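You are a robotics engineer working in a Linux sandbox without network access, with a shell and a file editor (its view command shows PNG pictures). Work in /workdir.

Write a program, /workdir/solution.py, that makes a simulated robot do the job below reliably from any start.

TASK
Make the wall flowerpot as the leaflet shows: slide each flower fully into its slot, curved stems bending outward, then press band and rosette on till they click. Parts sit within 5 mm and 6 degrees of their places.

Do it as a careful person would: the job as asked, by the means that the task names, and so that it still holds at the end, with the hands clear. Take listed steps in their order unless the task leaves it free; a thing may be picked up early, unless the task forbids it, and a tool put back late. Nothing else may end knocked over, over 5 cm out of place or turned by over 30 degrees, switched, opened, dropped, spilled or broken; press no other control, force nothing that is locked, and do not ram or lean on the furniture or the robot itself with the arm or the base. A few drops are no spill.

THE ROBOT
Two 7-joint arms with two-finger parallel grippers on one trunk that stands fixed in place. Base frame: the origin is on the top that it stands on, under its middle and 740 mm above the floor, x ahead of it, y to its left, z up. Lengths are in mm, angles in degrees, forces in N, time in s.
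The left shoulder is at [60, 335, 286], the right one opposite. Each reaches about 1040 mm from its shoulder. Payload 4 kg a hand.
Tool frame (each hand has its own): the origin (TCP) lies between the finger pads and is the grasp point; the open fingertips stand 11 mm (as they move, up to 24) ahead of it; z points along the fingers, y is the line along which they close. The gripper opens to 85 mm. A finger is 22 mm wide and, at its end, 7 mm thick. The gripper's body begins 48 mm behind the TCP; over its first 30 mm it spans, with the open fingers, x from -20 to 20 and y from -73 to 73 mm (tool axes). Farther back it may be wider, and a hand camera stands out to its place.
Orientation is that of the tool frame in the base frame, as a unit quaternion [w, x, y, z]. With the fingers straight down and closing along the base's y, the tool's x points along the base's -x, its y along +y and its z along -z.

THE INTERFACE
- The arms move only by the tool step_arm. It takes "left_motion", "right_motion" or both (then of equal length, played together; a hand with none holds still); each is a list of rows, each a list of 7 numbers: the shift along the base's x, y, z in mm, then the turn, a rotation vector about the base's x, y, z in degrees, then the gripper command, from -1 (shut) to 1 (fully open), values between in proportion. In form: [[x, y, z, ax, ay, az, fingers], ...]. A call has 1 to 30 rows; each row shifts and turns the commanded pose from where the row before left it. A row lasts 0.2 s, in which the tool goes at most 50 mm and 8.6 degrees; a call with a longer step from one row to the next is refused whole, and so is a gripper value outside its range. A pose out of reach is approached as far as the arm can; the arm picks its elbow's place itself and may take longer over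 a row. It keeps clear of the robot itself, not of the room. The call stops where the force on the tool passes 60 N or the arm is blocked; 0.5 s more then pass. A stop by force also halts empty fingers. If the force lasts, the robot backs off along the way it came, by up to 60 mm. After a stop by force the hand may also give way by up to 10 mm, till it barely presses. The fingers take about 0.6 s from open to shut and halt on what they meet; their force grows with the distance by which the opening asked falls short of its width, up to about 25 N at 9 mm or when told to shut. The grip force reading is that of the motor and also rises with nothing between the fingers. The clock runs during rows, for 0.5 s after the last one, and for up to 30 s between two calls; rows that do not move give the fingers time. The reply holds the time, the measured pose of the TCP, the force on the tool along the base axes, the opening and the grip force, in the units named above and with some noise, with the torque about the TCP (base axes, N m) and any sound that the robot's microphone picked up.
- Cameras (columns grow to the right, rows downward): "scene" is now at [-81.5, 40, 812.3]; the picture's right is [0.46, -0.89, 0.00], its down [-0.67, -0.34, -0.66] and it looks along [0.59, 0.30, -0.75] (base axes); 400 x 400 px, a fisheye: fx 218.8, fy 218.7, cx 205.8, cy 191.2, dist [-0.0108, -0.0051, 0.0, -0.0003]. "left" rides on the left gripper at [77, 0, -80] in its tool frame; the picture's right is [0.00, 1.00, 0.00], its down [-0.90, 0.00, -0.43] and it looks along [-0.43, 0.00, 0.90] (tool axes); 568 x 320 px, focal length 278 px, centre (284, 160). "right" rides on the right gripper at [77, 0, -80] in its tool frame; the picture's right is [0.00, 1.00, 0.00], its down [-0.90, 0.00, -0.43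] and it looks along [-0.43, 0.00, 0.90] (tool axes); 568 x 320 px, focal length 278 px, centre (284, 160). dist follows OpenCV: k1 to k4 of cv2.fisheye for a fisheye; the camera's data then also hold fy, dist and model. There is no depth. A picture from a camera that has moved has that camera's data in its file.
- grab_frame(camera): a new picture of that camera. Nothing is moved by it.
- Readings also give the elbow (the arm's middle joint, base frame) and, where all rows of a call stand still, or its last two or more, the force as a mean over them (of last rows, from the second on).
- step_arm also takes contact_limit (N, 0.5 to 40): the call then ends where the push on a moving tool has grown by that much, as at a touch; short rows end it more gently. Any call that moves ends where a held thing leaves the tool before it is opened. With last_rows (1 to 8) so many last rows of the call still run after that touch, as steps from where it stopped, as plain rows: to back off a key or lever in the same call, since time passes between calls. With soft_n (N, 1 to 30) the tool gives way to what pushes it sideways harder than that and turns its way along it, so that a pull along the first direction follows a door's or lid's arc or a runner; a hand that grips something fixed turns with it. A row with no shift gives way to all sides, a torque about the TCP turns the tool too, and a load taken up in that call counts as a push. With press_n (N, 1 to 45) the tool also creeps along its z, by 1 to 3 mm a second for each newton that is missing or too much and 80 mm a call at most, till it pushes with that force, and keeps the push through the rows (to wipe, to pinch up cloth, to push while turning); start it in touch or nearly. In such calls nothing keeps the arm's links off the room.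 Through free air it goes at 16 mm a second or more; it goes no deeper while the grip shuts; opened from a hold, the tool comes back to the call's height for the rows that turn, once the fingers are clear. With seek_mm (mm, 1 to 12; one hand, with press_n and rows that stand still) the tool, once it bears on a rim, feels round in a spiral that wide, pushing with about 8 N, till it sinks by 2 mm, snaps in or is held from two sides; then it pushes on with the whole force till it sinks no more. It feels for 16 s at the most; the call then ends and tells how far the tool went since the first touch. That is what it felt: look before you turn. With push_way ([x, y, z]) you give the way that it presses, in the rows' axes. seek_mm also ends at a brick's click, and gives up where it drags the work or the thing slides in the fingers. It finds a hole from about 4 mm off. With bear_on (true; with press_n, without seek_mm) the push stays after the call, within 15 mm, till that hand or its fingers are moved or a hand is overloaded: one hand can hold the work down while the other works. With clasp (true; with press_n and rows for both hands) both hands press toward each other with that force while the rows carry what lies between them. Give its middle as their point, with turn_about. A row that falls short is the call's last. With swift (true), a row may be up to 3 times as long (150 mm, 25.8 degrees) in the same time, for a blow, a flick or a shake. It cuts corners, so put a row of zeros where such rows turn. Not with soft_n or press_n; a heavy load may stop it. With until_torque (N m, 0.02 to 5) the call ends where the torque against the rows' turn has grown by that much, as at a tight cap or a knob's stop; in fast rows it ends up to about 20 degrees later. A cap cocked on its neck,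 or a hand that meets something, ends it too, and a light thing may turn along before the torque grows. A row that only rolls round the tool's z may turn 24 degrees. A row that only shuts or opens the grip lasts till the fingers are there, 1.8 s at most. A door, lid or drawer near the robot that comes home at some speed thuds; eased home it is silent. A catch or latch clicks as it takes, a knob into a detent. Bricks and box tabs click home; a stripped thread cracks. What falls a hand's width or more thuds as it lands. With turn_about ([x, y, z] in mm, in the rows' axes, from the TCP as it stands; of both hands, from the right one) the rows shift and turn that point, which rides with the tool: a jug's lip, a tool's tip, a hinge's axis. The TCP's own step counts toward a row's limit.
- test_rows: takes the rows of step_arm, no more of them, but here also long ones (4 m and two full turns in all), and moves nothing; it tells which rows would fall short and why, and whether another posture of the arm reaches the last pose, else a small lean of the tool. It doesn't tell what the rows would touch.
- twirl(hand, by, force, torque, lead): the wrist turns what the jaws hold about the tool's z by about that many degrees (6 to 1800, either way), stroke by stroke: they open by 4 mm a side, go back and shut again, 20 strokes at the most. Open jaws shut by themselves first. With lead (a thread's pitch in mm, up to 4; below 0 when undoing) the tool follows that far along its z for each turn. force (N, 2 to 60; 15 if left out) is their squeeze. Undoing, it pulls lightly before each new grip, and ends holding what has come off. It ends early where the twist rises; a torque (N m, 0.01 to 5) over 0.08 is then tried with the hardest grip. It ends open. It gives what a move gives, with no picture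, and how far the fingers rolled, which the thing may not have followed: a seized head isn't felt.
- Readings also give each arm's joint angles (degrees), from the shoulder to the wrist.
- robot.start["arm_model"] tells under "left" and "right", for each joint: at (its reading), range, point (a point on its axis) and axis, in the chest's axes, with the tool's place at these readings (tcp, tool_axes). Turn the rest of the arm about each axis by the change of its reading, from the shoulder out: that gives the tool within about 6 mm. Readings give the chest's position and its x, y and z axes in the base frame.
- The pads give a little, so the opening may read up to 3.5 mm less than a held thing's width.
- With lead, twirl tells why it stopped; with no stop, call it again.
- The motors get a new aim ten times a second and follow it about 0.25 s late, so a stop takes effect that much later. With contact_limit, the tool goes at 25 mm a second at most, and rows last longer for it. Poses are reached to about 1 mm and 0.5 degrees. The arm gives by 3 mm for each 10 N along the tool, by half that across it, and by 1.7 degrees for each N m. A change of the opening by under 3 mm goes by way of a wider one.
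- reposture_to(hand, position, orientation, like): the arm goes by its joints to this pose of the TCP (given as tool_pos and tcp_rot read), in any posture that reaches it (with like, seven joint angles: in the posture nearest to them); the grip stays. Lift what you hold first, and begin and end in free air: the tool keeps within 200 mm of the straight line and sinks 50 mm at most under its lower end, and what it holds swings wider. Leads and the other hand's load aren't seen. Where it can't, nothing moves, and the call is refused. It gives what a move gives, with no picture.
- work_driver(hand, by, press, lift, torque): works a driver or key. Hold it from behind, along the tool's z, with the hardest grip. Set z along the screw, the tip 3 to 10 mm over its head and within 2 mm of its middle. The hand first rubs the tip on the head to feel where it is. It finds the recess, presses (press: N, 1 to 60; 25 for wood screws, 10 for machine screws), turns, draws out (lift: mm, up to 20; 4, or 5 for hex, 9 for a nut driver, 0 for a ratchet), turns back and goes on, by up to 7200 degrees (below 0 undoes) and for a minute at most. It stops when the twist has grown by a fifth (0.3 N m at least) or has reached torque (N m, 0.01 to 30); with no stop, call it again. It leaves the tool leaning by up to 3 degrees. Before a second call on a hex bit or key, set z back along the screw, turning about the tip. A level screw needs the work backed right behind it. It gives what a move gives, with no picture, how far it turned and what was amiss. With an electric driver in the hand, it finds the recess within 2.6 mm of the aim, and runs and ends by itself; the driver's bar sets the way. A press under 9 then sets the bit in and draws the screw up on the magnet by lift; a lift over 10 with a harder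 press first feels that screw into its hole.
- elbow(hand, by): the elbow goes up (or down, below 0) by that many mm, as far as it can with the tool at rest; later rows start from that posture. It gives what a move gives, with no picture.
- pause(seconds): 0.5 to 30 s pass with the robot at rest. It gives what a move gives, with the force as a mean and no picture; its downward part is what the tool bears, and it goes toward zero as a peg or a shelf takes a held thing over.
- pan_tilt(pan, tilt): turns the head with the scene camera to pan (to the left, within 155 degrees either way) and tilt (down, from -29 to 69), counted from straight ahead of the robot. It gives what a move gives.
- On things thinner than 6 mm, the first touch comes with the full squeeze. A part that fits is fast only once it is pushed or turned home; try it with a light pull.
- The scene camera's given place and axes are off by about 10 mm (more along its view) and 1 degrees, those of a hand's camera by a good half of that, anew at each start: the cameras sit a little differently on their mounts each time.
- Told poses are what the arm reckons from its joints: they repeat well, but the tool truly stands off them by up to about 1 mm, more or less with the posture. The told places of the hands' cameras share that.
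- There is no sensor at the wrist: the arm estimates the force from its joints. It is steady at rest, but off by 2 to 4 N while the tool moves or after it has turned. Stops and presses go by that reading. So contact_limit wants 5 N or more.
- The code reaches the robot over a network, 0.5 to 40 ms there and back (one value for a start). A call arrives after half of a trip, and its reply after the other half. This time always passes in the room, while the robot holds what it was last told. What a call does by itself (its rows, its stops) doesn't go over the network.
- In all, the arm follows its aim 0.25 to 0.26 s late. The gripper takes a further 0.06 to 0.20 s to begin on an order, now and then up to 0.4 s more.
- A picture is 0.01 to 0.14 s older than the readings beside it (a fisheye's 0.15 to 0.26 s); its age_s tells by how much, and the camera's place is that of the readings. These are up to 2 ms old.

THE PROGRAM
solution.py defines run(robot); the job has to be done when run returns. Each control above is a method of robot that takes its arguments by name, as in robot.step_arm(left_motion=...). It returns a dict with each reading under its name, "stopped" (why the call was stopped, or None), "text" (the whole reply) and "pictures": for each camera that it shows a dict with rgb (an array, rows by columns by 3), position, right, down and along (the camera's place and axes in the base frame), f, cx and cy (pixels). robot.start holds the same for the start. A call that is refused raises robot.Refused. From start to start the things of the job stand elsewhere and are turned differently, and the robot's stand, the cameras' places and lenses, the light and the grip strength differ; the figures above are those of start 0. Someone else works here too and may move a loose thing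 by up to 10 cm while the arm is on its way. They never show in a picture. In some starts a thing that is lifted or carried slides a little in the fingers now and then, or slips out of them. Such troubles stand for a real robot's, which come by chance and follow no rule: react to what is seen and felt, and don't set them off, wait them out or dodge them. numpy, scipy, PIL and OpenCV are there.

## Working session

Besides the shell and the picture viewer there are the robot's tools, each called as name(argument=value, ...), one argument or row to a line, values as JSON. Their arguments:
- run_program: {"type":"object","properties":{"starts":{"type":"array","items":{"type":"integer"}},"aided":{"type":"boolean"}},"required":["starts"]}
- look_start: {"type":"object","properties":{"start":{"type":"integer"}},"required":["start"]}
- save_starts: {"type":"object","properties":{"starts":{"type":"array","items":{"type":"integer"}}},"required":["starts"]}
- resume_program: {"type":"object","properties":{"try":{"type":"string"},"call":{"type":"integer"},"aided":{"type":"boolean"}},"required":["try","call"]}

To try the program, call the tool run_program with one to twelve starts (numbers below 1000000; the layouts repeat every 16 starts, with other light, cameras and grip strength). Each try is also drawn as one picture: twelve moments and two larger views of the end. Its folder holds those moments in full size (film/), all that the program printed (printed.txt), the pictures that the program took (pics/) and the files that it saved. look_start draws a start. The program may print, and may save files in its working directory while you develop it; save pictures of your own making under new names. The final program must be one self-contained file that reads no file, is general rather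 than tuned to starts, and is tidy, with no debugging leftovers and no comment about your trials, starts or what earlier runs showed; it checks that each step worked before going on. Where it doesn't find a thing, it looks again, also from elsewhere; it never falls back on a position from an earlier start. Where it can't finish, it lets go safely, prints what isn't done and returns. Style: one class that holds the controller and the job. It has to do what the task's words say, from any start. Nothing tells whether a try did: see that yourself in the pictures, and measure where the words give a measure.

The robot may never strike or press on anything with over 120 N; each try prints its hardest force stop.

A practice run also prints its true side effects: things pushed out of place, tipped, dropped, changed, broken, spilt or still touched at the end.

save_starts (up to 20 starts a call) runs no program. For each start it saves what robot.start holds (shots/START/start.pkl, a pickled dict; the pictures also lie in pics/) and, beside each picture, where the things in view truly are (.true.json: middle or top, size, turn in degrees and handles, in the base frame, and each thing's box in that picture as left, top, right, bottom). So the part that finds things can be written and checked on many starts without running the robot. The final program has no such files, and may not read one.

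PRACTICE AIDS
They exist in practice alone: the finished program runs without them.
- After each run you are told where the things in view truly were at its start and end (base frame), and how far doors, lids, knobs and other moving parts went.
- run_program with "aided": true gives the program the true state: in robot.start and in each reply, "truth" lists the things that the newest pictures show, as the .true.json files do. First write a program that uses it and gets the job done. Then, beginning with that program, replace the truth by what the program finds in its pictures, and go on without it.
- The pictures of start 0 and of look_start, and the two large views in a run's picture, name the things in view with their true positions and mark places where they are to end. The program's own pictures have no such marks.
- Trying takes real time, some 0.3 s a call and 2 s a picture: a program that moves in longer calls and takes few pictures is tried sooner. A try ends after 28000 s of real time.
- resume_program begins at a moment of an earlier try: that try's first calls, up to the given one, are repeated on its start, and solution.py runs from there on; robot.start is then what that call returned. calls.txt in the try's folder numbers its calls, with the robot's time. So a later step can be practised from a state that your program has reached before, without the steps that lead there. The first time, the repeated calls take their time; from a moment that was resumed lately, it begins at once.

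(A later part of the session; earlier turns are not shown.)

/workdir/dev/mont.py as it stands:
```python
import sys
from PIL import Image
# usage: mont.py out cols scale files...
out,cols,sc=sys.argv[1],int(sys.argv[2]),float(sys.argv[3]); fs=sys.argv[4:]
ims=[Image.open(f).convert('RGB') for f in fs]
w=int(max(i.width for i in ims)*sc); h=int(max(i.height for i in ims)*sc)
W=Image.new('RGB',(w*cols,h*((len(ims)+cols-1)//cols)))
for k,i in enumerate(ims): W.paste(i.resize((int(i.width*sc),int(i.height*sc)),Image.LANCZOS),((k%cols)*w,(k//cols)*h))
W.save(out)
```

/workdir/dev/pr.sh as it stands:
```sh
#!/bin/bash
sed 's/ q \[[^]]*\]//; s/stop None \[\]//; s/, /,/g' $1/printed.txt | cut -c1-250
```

```bash
cd /workdir/runs/009*; /workdir/dev/pr.sh . | sed 's/ J \[[^]]*\]//' ; tail -1 calls.txt; python3 /workdir/dev/mont.py /tmp/a.png 4 .75 p0*.png
```

```text
   REL tulA [-26.4   7.8   0. ] 10.0 [53.0,76.0] 0 pot [347.0,164.0,19.0] 81.0 0
  RP like [ 17.  47.  -9.  84.   0.  74. -16.] d 552 dt 4.0 err [-0.1 -0.2 -0.4] left t 50.0 p [435.8,149.7,89.6] F [-0.7,-4.2,3.6] T [0.93,-0.15,-0.45] op 85.2 gf 0.0 
left t 50.9 p [425.8,152.1,19.9] F [-0.6,0.1,4.2] T [0.31,-0.12,-0.18] op 85.2 gf 0.0 
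left t 51.6 p [419.1,151.9,20.3] F [-0.6,-2.5,3.2] T [0.84,-0.11,-0.45] op 85.2 gf 0.0 
   REL tulA [-26.4   7.8   0. ] 10.0 [53.0,76.0] 0 pot [347.0,164.0,19.0] 81.0 0
right t 52.6 p [202.3,135.8,81.3] F [1.0,0.7,-0.7] T [-0.61,-0.02,0.17] op 12.0 gf 34.2 
right t 53.5 p [201.6,134.9,29.1] F [-1.0,1.5,-0.6] T [-0.93,-0.15,0.22] op 12.0 gf 33.9 
DEP 12
right t 55.0 p [220.8,135.7,28.7] F [-1.5,-2.8,2.2] T [0.45,0.05,-0.02] op 12.0 gf 33.7 
left t 55.0 p [419.3,152.0,20.3] F [-1.2,-2.2,3.4] T [0.73,-0.16,-0.51] op 85.2 gf 0.0 
   REL tulA [-33.4  45.2   0. ] 10.0 [0.0,22.0] 0 pot [347.0,164.0,19.0] 81.0 0
DEP 20
right t 56.0 p [228.7,135.9,29.0] F [-0.3,0.9,-1.1] T [-0.22,-0.07,0.0] op 12.0 gf 33.3 
left t 56.0 p [419.3,152.0,20.4] F [-1.3,-1.8,3.5] T [0.67,-0.19,-0.49] op 85.2 gf 0.2 
   REL tulA [-30.5  38.    0. ] 9.0 [0.0,22.0] 0 pot [347.0,163.0,19.0] 82.0 0
DEP 26
right t 56.7 p [235.2,136.5,29.1] F [2.0,0.1,0.8] T [0.0,0.01,0.12] op 12.0 gf 33.8 
left t 56.7 p [419.3,152.0,20.4] F [-1.0,-1.8,3.4] T [0.65,-0.14,-0.49] op 85.2 gf 0.1 
   REL tulA [-29.5  31.1   0. ] 9.0 [0.0,22.0] 0 pot [346.0,163.0,19.0] 82.0 0
DEP 32
right t 57.5 p [240.5,136.1,28.9] F [-1.5,0.7,-0.8] T [-0.23,0.02,0.09] op 12.0 gf 33.7 
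left t 57.5 p [419.4,151.9,20.4] F [-0.4,-2.1,3.1] T [0.66,-0.09,-0.45] op 85.2 gf 0.1 
   REL tulA [-27.8  26.3   0. ] 9.0 [0.0,22.0] 0 pot [346.0,162.0,19.0] 82.0 0
DEP 40
right t 58.5 p [247.1,137.0,29.1] F [-3.7,1.2,1.7] T [0.17,-0.15,0.2] op 12.0 gf 33.3 
left t 58.5 p [420.8,151.6,20.9] F [1.3,-3.5,5.5] T [0.61,-0.54,-0.23] op 85.2 gf 0.2 
   REL tulA [-25.6  22.6   0. ] 11.0 [0.0,22.0] 0 pot [349.0,163.0,19.0] 81.0 0
DEP 48
right t 59.4 p [252.5,137.7,29.2] F [-6.8,1.1,-0.5] T [-0.08,0.28,0.19] op 12.0 gf 33.8 
left t 59.4 p [423.0,152.0,21.0] F [3.9,-3.5,6.1] T [0.58,-0.72,-0.41] op 85.2 gf 0.2 
   REL tulA [-25.2  19.6   0. ] 11.0 [0.0,23.0] 0 pot [352.0,163.0,19.0] 81.0 0
DEP 54
right t 60.2 p [257.1,137.8,29.2] F [-6.0,1.9,0.9] T [-0.03,0.19,0.34] op 12.0 gf 33.3 
left t 60.2 p [423.9,152.0,21.3] F [6.6,-3.3,5.6] T [0.6,-0.5,-0.36] op 85.2 gf 0.2 
   REL tulA [-24.7  16.7   0. ] 11.0 [0.0,23.0] 0 pot [353.0,163.0,19.0] 81.0 0
DEP 58
right t 60.9 p [259.7,137.9,29.1] F [-10.2,0.6,1.8] T [0.05,0.06,0.31] op 12.0 gf 33.6 
left t 60.9 p [425.5,152.2,21.4] F [9.8,-3.0,3.6] T [0.45,-0.3,-0.41] op 85.2 gf 0.1 
   REL tulA [-24.4  14.7   0. ] 11.0 [0.0,23.0] 0 pot [354.0,163.0,19.0] 81.0 0
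DEP 61
right t 61.7 p [262.9,138.1,29.2] F [-11.3,0.2,1.6] T [0.07,-0.13,0.5] op 12.0 gf 33.4 
left t 61.7 p [425.4,152.1,21.5] F [9.1,-3.0,3.6] T [0.5,-0.32,-0.5] op 85.6 gf 0.3 
   REL tulA [-22.9  12.3   0. ] 12.0 [0.0,23.0] 0 pot [354.0,164.0,20.0] 81.0 1
DEP 64
right t 62.4 p [266.0,138.3,29.4] F [-11.4,1.7,1.5] T [-0.08,-0.35,0.44] op 12.4 gf 33.9 
left t 62.4 p [425.5,152.1,21.5] F [9.2,-2.7,3.8] T [0.46,-0.32,-0.57] op 85.6 gf 0.1 
   REL tulA [-22.6   9.    0. ] 13.0 [0.0,23.0] 0 pot [354.0,164.0,20.0] 80.0 1
DEP 66
right t 63.2 p [267.9,138.5,29.3] F [-9.2,0.8,1.5] T [0.04,0.04,0.68] op 12.4 gf 33.4 
left t 63.2 p [425.5,152.0,21.5] F [8.5,-2.9,3.1] T [0.48,-0.38,-0.58] op 85.6 gf 0.2 
   REL tulA [-22.2   7.    0. ] 13.0 [0.0,23.0] 0 pot [354.0,164.0,20.0] 80.0 1
right t 64.6 p [273.6,137.0,28.8] F [-1.3,1.1,-0.1] T [-0.14,0.49,0.06] op 20.0 gf 0.0 
left t 64.6 p [420.9,152.5,21.2] F [2.7,-1.4,5.4] T [0.53,-0.32,-0.16] op 85.2 gf 0.2 
right t 65.7 p [275.6,136.2,98.8] F [3.7,0.3,-0.9] T [0.0,0.55,0.09] op 20.0 gf 0.0 
   REL tulA [-16.9   2.7   0. ] 18.0 [0.0,22.0] 0 pot [344.0,165.0,19.0] 81.0 0
58 65.8 s grab_frame
```

View /tmp/a.png

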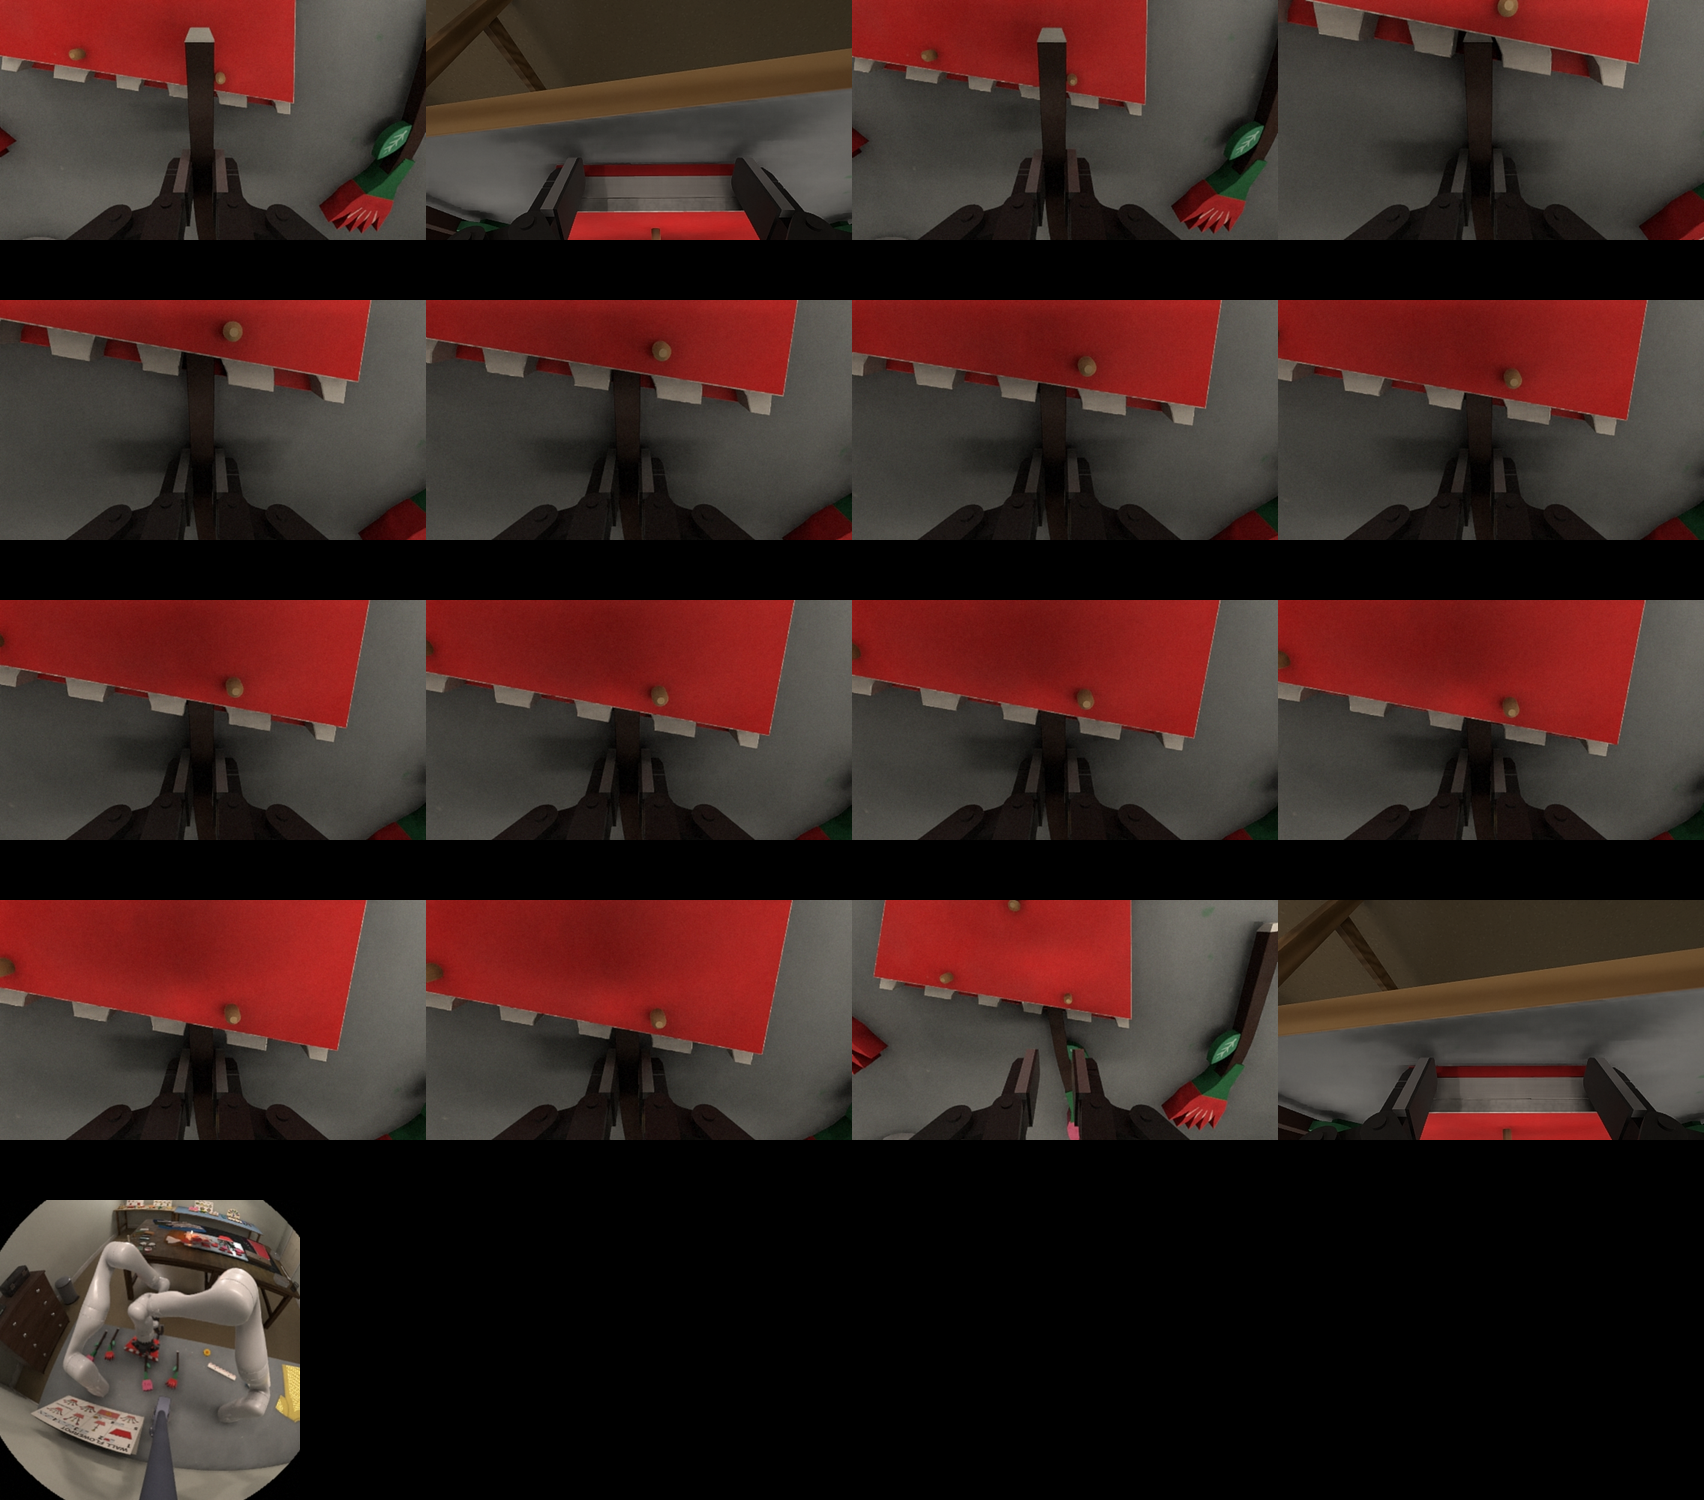

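```bash
cd /workdir; ls; ls dev runs; cat dev/xlib.py
```

```text
dev
pics
runs
shots
solution.py
start0
dev:
ba.py
e1.py
e2.py
e3.py
e4.py
e5.py
e6.py
mont.py
pr.sh
v2.npy
vis.py
xlib.py

runs:
002_start1
003_start6
004_start2
005_start2
006_start2
007_start2
008_start2
009_start2
import numpy as np, cv2, json, pickle, math
from scipy.spatial.transform import Rotation as Rot

def q2R(q): return Rot.from_quat([q[1],q[2],q[3],q[0]]).as_matrix()
def R2q(R):
    x,y,z,w=Rot.from_matrix(R).as_quat(); return [float(w),float(x),float(y),float(z)]
def Rz(d): return Rot.from_euler('z',d,degrees=True).as_matrix()
def Ry(d): return Rot.from_euler('y',d,degrees=True).as_matrix()
def Rx(d): return Rot.from_euler('x',d,degrees=True).as_matrix()
DOWN=np.diag([-1.,1,-1])
CAMP=np.array([77.,0,-80])
CAMR=np.array([[0,1,0],[-0.9024,0,-0.4308],[-0.4308,0,0.9024]]).T  # cols right,down,along in tool
class X:
    def __init__(s,robot):
        s.r=robot; s.last=robot.start; s.g={'left':1,'right':1}; s.n=0; s.log=[]
    def pose(s,h): return np.array(s.last[h+'_tool_pos'],float), q2R(s.last[h+'_tcp_rot'])
    def rows(s,h,p,R=None,g=None,step=45,astep=8,n=None):
        p0,R0=s.pose(h)
        if R is None: R=R0
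        d=np.array(p,float)-p0; rv=Rot.from_matrix(R@R0.T).as_rotvec(degrees=True)
        n=n or max(1,int(math.ceil(max(np.linalg.norm(d)/step,np.linalg.norm(rv)/astep))))
        if g is not None: s.g[h]=g
        return [[*map(float,d/n),*map(float,rv/n),s.g[h]]]*n
    def go(s,h,p,R=None,g=None,step=45,astep=8,n=None,**kw):
        rows=s.rows(h,p,R,g,step,astep,n)
        for i in range(0,len(rows),30):
            s.last=s.r.step_arm(**{h+'_motion':rows[i:i+30]},**kw)
            if s.last['stopped']: break
        s.show(h); return s.last
    def show(s,h):
        L=s.last
        print(h,'t',L['clock'],'p',L[h+'_tool_pos'],'q',L[h+'_tcp_rot'],'F',L[h+'_wrist_force'],'T',L[h+'_torque'],'op',L[h+'_opening'],'gf',L[h+'_grip_force'],'J',L[h+'_joint angles'],'stop',L['stopped'],[l for l in L['text'].split('\n') if 'sound' in l.lower()])
    def grip(s,h,g,n=1):
        s.g[h]=g; s.last=s.r.step_arm(**{h+'_motion':[[0,0,0,0,0,0,g]]*n}); s.show(h)
    def cam_pose(s,target,dist,az,el,flip=False):
        # camera looks at target from azimuth az, elevation el
        a=-np.array([math.cos(math.radians(el))*math.cos(math.radians(az)),math.cos(math.radians(el))*math.sin(math.radians(az)),math.sin(math.radians(el))])
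        r=np.array([math.sin(math.radians(az)),-math.cos(math.radians(az)),0.])
        if flip: r=-r
        d=np.cross(a,r); C=np.array([r,d,a]).T
        R=C@CAMR.T; R=Rot.from_matrix(R).as_matrix()
        c=np.array(target,float)-a*dist
        return c-R@CAMP,R
    def snap(s,cam,name):
        o=s.r.grab_frame(camera=cam); p=o['pictures'][cam]
        cv2.imwrite(name+'.png',p['rgb'][:,:,::-1])
        pickle.dump({'pic':p,'truth':o.get('truth'),'state':{k:v for k,v in s.last.items() if k!='pictures'}},open(name+'.pkl','wb'))
        return o

SH={'left':np.array([60.,335,286]),'right':np.array([60.,-335,286])}
def wrap(a): return (a+180)%360-180
def ori(yaw,pitch=0,roll=0): return Rz(yaw)@DOWN@Ry(pitch)@Rx(roll)
def split(R):
    z=R[:,2]; ax=np.cross([0,0,-1.],z); s=np.linalg.norm(ax)
    t=ax/s*math.degrees(math.atan2(s,-z[2])) if s>1e-9 else np.zeros(3)
    M=Rot.from_rotvec(-t,degrees=True).as_matrix()@R@DOWN
    return math.degrees(math.atan2(M[1,0],M[0,0])),t
def join(yaw,t): return Rot.from_rotvec(t,degrees=True).as_matrix()@Rz(yaw)@DOWN
def travel(s,h,p,R,g=None,step=45,astep=8,**kw):
    p0,R0=s.pose(h); p=np.array(p,float)
    y0,t0=split(R0); y1,t1=split(R)
    def polar(p,R):
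        w=p-310*R[:,2]-SH[h]; return np.array([math.hypot(w[0],w[1]),math.degrees(math.atan2(w[1],w[0]))])
    a0=polar(p0,R0); a1=polar(p,R)
    j0=s.last[h+'_joint angles'][6]*(1 if h=='left' else -1)
    n0=wrap(a0[1]-180-y0); n0+=360*round((j0-n0)/360)
    n1=wrap(a1[1]-180-y1)
    if abs(n1-n0)>180 and abs(n1)>170: n1-=360*np.sign(n1)
    dy=(a1[1]-a0[1])-(n1-n0)
    def at(u):
        Ru=join(y0+dy*u,t0+(t1-t0)*u); r,az=a0+(a1-a0)*u
        w=SH[h][:2]+r*np.array([math.cos(math.radians(az)),math.sin(math.radians(az))])
        return np.array([*(w+310*Ru[:2,2]),p0[2]+(p[2]-p0[2])*u]),Ru
    if g is not None: s.g[h]=g
    n=1
    while True:
        P=[at(i/n) for i in range(n+1)]
        rows=[[*map(float,b[0]-a[0]),*map(float,Rot.from_matrix(b[1]@a[1].T).as_rotvec(degrees=True)),s.g[h]] for a,b in zip(P,P[1:])]
        A=np.array(rows)
        if np.linalg.norm(A[:,:3],axis=1).max()<=step and np.linalg.norm(A[:,3:6],axis=1).max()<=astep and abs(dy)/n<20: break
        n+=1
    for i in range(0,len(rows),30):
        s.last=s.r.step_arm(**{h+'_motion':rows[i:i+30]},**kw)
        if s.last['stopped']: break
    print('  err',np.round(s.pose(h)[0]-p,1),np.round(Rot.from_matrix(s.pose(h)[1]@R.T).as_rotvec(degrees=True),2),'nom j7',round(n1),end=' ')
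    s.show(h); return s.last
X.travel=travel
def aim(target,dist,R):
    C=R@CAMR; return np.array(target,float)-C[:,2]*dist-R@CAMP

def truth(x,cam='left',name=None):
    o=x.snap(cam,name or f'p{x.n:03d}'); x.n+=1
    for t in o['truth']:
        key=t['name'].split()[-1]
        if key=='stem': key={(54,243):'tulA',(53,243):'tulB',(56,250):'yel',(65,213):'redB',(67,214):'redA'}.get((int(t['size'][0]),int(t['size'][1])),'?'+str(t['size']))
        x.T[key]=t
    return x.T
def tshow(x,*keys): print('   TRUE',[(k,x.T[k]['centre'],x.T[k]['yaw'],x.T[k]['tilt'],x.T[k]['foot_top_z']) for k in keys if k in x.T])
def gap(mm): return mm/85*2-1
X.truth=truth; X.tshow=tshow; X.T={}

L1,L2,LT=420.8,314.3,309.5
def unit(v): return v/np.linalg.norm(v)
def ang(a,b,ax): return math.degrees(math.atan2(np.cross(a,b)@ax,a@b))
def posture(h,p,R):
    z=R[:,2]; w=p-LT*z-SH[h]; d=np.linalg.norm(w)
    n=unit(np.cross(w,z))
    al=math.acos(np.clip((L1**2+d*d-L2**2)/(2*L1*d),-1,1))
    u=Rot.from_rotvec(-al*n).apply(w/d); f=unit(w-L1*u)
    sg=1 if u[:2]@w[:2]>0 else -1
    az=math.atan2(sg*u[1],sg*u[0]); n1=np.array([-math.sin(az),math.cos(az),0])
    s=1 if h=='left' else -1
    return np.array([-s*math.degrees(az),sg*math.degrees(math.acos(u[2])),s*ang(n1,n,u),ang(u,f,n),0,ang(f,z,n),s*ang(n,-R[:,1],z)]),d
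def rp(s,h,p,R):
    p=np.array(p,float); like,d=posture(h,p,R); t0=s.last['clock']
    try:
        s.last=s.r.reposture_to(hand=h,position=list(map(float,p)),orientation=R2q(R),like=list(map(float,np.clip(like,-174,174))))
    except s.r.Refused as e:
        print('REFUSED',e,like.round(),d); return s.travel(h,p,R)
    print('  RP like',like.round(),'d',round(d),'dt',round(s.last['clock']-t0,1),'err',np.round(s.pose(h)[0]-p,1),end=' '); s.show(h)
X.rp=rp
```

```bash
cd /workdir; cat dev/e5.py; echo ------; cat dev/e6.py; echo ------; cat dev/ba.py; echo -----; cat dev/vis.py; cat dev/mont.py; cat dev/pr.sh
```

```text
TIP={'yel':(0,-125),'redB':(26.5,-106.5),'redA':(-27.5,-107),'tulA':(21,-121.5),'tulB':(-20.5,-121.5)}
SLOT={'yel':(0,0),'tulA':(-36.3,10),'tulB':(36.3,-10),'redB':(-79.3,22),'redA':(79.3,-22)}
def pt(t,u,v,z): return np.array([*t['centre'][:2],0])+Rz(t['yaw'])@[u,v,z]
def rel(T,k):
    P=T['flowerpot']; t=T[k]
    q=Rz(-P['yaw'])@((pt(t,*TIP[k],0) if k in TIP else pt(t,0,0,0))-pt(P,0,0,0))
    print('   REL',k,q.round(1),wrap(t['yaw']-P['yaw']),t['foot_top_z'],t['tilt'],'pot',P['centre'],P['yaw'],P['tilt'])
def insert(x,h,k,G=75):
    T=x.T; t=T[k]; ya=t['yaw']
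    x.rp(h,pt(t,TIP[k][0],TIP[k][1]+G,90),ori(ya+90)); x.grip(h,gap(30)); x.truth(h); t=T[k]; ya=t['yaw']
    g=pt(t,TIP[k][0],TIP[k][1]+G,28)
    x.go(h,g,ori(ya+90)); x.grip(h,-1); z0=x.pose(h)[0][2]
    x.go(h,g+[0,0,55],ori(ya+90))
    u,a=SLOT[k]; P=T['flowerpot']; d=Rz(P['yaw']+a)@[0,1,0]; R=ori(P['yaw']+a+90)
    x.rp(h,pt(P,u,57.5,83)+d*(G-50),R); x.truth(h); rel(T,k)
    P=T['flowerpot']; d=Rz(P['yaw']+a)@[0,1,0]; R=ori(P['yaw']+a+90); m=pt(P,u,57.5,z0+1.2)
    x.go(h,m+d*(G+8)+[0,0,50],R)
    x.go(h,m+d*(G+8),R)
    for dep in (12,25,40,50,58,64):
        x.go(h,m+d*(G-dep),R,step=5,contact_limit=10); x.truth(h); rel(T,k)
    x.grip(h,gap(20)); x.go(h,x.pose(h)[0]+[0,0,70]); x.truth(h); rel(T,k)
def run(robot):
    x=X(robot); T=x.T
    for t in robot.start['truth']: pass
    x.rp('left',[300,600,250],ori(180))
    h='right'
    x.rp(h,[260,130,160],ori(180)); x.truth(h); x.tshow('rosette','flowerpot')
    c=np.array(T['rosette']['centre'],float)
    x.rp(h,c+[0,0,80],ori(90)); x.grip(h,gap(60))
    x.go(h,[c[0],c[1],24],None); x.grip(h,-1); x.truth(h); x.tshow('rosette')
    x.go(h,[c[0],c[1],80],None)
    x.rp(h,[390,-190,80],ori(90)); x.go(h,[390,-190,24.5]); x.grip(h,gap(60)); x.go(h,[390,-190,120]); x.truth(h); x.tshow('rosette')
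    x.rp(h,[330,-60,230],ori(180)); x.truth(h)
    insert(x,h,'tulA')
------
TIP={'yel':(0,-125),'redB':(26.5,-106.5),'redA':(-27.5,-107),'tulA':(21,-121.5),'tulB':(-20.5,-121.5)}
SLOT={'yel':(0,0),'tulA':(-36.3,10),'tulB':(36.3,-10),'redB':(-79.3,22),'redA':(79.3,-22)}
def pt(t,u,v,z): return np.array([*t['centre'][:2],0])+Rz(t['yaw'])@[u,v,z]
def rel(T,k):
    P=T['flowerpot']; t=T[k]
    q=Rz(-P['yaw'])@((pt(t,*TIP[k],0) if k in TIP else pt(t,0,0,0))-pt(P,0,0,0))
    print('   REL',k,q.round(1),wrap(t['yaw']-P['yaw']),t['foot_top_z'],t['tilt'],'pot',P['centre'],P['yaw'],P['tilt'])

def run(robot):
    x=X(robot); T=x.T; h='right'; k='tulA'; G=75; x.g['right']=-1
    x.truth(h); rel(T,k); P=T['flowerpot']
    RB=ori(P['yaw']+90,-25)
    x.rp('left',pt(P,0,-90,90),RB); x.go('left',pt(P,0,-80,20),RB); x.go('left',pt(P,0,-72.5,20),RB); x.truth('left'); x.truth(h); rel(T,k)
    u,a=SLOT[k]
    P=T['flowerpot']; d=Rz(P['yaw']+a)@[0,1,0]; R=ori(P['yaw']+a+90); m=pt(P,u,57.5,28.7+1.2)
    x.go(h,m+d*(G+8)+[0,0,50],R)
    x.go(h,m+d*(G+8),R)
    last=-8
    for dep in (12,20,26,32,40,48,54,58,61,64,66):
        n=max(1,int((dep-last)/4)); x.last=robot.step_arm(right_motion=[[*map(float,-d*(dep-last)/n),0,0,0,-1]]*n,contact_limit=25); last=dep
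        print('DEP',dep); x.show(h); x.show('left'); x.truth(h); rel(T,k)
        if x.last['stopped']: break
    x.grip(h,gap(20)); x.show('left'); x.go(h,x.pose(h)[0]+[0,0,70]); x.truth(h); rel(T,k); x.truth('left'); x.truth('scene')
------
import sys; sys.path.insert(0,'/workdir/dev')
from xlib import *
from scipy.optimize import least_squares
from scipy.ndimage import map_coordinates
def load(f): return pickle.load(open(f,'rb'))['pic']
def camera(pic,cal):
    C=np.array([pic['right'],pic['down'],pic['along']]).T
    C=Rot.from_matrix(C).as_matrix()
    return np.array(pic['position'])+C@cal[:3], C@Rot.from_rotvec(cal[3:6],degrees=True).as_matrix(), pic['f']*(1+cal[6]/100), pic['cx']+cal[7],pic['cy']+cal[8],cal[9]
def proj(cam,P):
    q=(P-cam[0])@cam[1]; x=q[:,:2]/q[:,2:]; x=x*(1+cam[5]*(x**2).sum(1,keepdims=True))
    return x*cam[2]+[cam[3]-.5,cam[4]-.5]
def back(cam,uv,z):
    x=(np.atleast_2d(uv)-[cam[3]-.5,cam[4]-.5])/cam[2]; x0=x
    for _ in range(5): x=x0/(1+cam[5]*(x**2).sum(1,keepdims=True))
    d=np.c_[x,np.ones(len(x))]@cam[1].T
    return cam[0]+d*((z-cam[0][2])/d[:,2:])
def rect(pic,cal,pose,z,xr,yr,s=4):
    X,Y=np.meshgrid(np.arange(xr[0],xr[1],1/s),np.arange(yr[1],yr[0],-1/s))
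    P=np.c_[X.ravel(),Y.ravel(),np.full(X.size,z)]@Rz(pose[2]).T+[pose[0],pose[1],0]
    uv=proj(camera(pic,cal),P).astype(np.float32)
    return cv2.remap(pic['rgb'],uv[:,0].reshape(X.shape),uv[:,1].reshape(X.shape),cv2.INTER_CUBIC)
np.set_printoptions(suppress=True,linewidth=200)
if __name__=='__main__':
    pics=[load(f'/workdir/runs/005_start2/c{k:02d}.pkl') for k in range(14)]
    def corners(g): return np.array([[-g[0],g[2],g[4]],[-g[1],g[3],g[4]],[g[1],g[3],g[4]],[g[0],g[2],g[4]]])
    def world(v,k):
        q=v[10:13] if k<6 else v[17:20]
        return corners([v[13],v[14],v[15]-57.5,-57.5,v[16]])@Rz(q[2]).T+[q[0],q[1],0]
    v=np.array([-6,1,-3,0,-.5,-.5,0,0,0,0]+[347,164,81,98,65,103,26.,296,99,78])
    for it,rad in enumerate((16,10,5,3,3)):
        obs=[]
        for k,p in enumerate(pics):
            if k==6: continue
            im=p['rgb'].astype(float); red=np.clip((im[...,0]-im[...,1:].max(2)),0,None)
            uv=proj(camera(p,v),world(v,k))
            for e in range(4):
                a,b=uv[e],uv[(e+1)%4]; t=(b-a)/np.linalg.norm(b-a); n=np.array([t[1],-t[0]])
                if n@(a-uv.mean(0))<0: n=-n
                for u in np.linspace(.05,.95,30):
                    c=a+(b-a)*u; ss=np.arange(-rad-3,rad+3,.25); L=c+ss[:,None]*n
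                    if L.min()<1 or L[:,0].max()>566 or L[:,1].max()>318: continue
                    pr=map_coordinates(red,L[:,::-1].T,order=1); hi=np.median(pr[:8])
                    if hi<80: continue
                    i=np.argmax(pr<hi/2)
                    if i<4 or i>len(ss)-10: continue
                    if map_coordinates(im[...,1],L[i+8:i+9,::-1].T,order=1)[0]<45 or pr[i+8]>25: continue
                    obs.append((k,e,*(c+n*(ss[i-1]+.25*(pr[i-1]-hi/2)/(pr[i-1]-pr[i])))))
        obs=np.array(obs)
        def res(v,free):
            r=np.zeros(len(obs))
            for k,p in enumerate(pics):
                cam=camera(p,v); W=world(v,k)
                for e in range(4):
                    m=(obs[:,0]==k)&(obs[:,1]==e)
                    if not m.any(): continue
                    q=back(cam,obs[m,2:],v[16]); t=W[(e+1)%4]-W[e]; t/=np.linalg.norm(t)
                    r[m]=(q-W[e])@[t[1],-t[0],0]
            return np.r_[r,v[6:10]*free,(v[16]-26)*.01]
        s=least_squares(res,v,args=(np.array([30,30,30,3000]) if it<4 else np.array([.1,1,1,1]),),loss='soft_l1',f_scale=.3); v=s.x
        print(len(obs),np.round(v,2),np.median(np.abs(s.fun)))
        if it==3: np.save('/workdir/dev/v2.npy',v)
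    for k in range(14): print(k,[np.round(np.median(s.fun[:len(obs)][(obs[:,0]==k)&(obs[:,1]==e)]),2) for e in range(4)])
-----
import sys; sys.path.insert(0,'/workdir/dev')
from ba import *
def grid(im,xr,yr,s,step=10):
    im=im.copy()
    for x in range(int(np.ceil(xr[0]/step))*step,int(xr[1]),step):
        X=int(round((x-xr[0])*s)); im[::6,X]=(0,255,255); cv2.putText(im,str(x),(X-10,12),0,.35,(255,255,0))
    for y in range(int(np.ceil(yr[0]/step))*step,int(yr[1]),step):
        Y=int(round((yr[1]-y)*s))
        if Y<im.shape[0]: im[Y,::6]=(0,255,255); cv2.putText(im,str(y),(0,Y),0,.35,(255,255,0))
    return im
def gam(im,g=.6): return (255*(im/255.)**g).astype(np.uint8)
import sys
from PIL import Image
# usage: mont.py out cols scale files...
out,cols,sc=sys.argv[1],int(sys.argv[2]),float(sys.argv[3]); fs=sys.argv[4:]
ims=[Image.open(f).convert('RGB') for f in fs]
w=int(max(i.width for i in ims)*sc); h=int(max(i.height for i in ims)*sc)
W=Image.new('RGB',(w*cols,h*((len(ims)+cols-1)//cols)))
for k,i in enumerate(ims): W.paste(i.resize((int(i.width*sc),int(i.height*sc)),Image.LANCZOS),((k%cols)*w,(k//cols)*h))
W.save(out)
#!/bin/bash
sed 's/ q \[[^]]*\]//; s/stop None \[\]//; s/, /,/g' $1/printed.txt | cut -c1-250
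```

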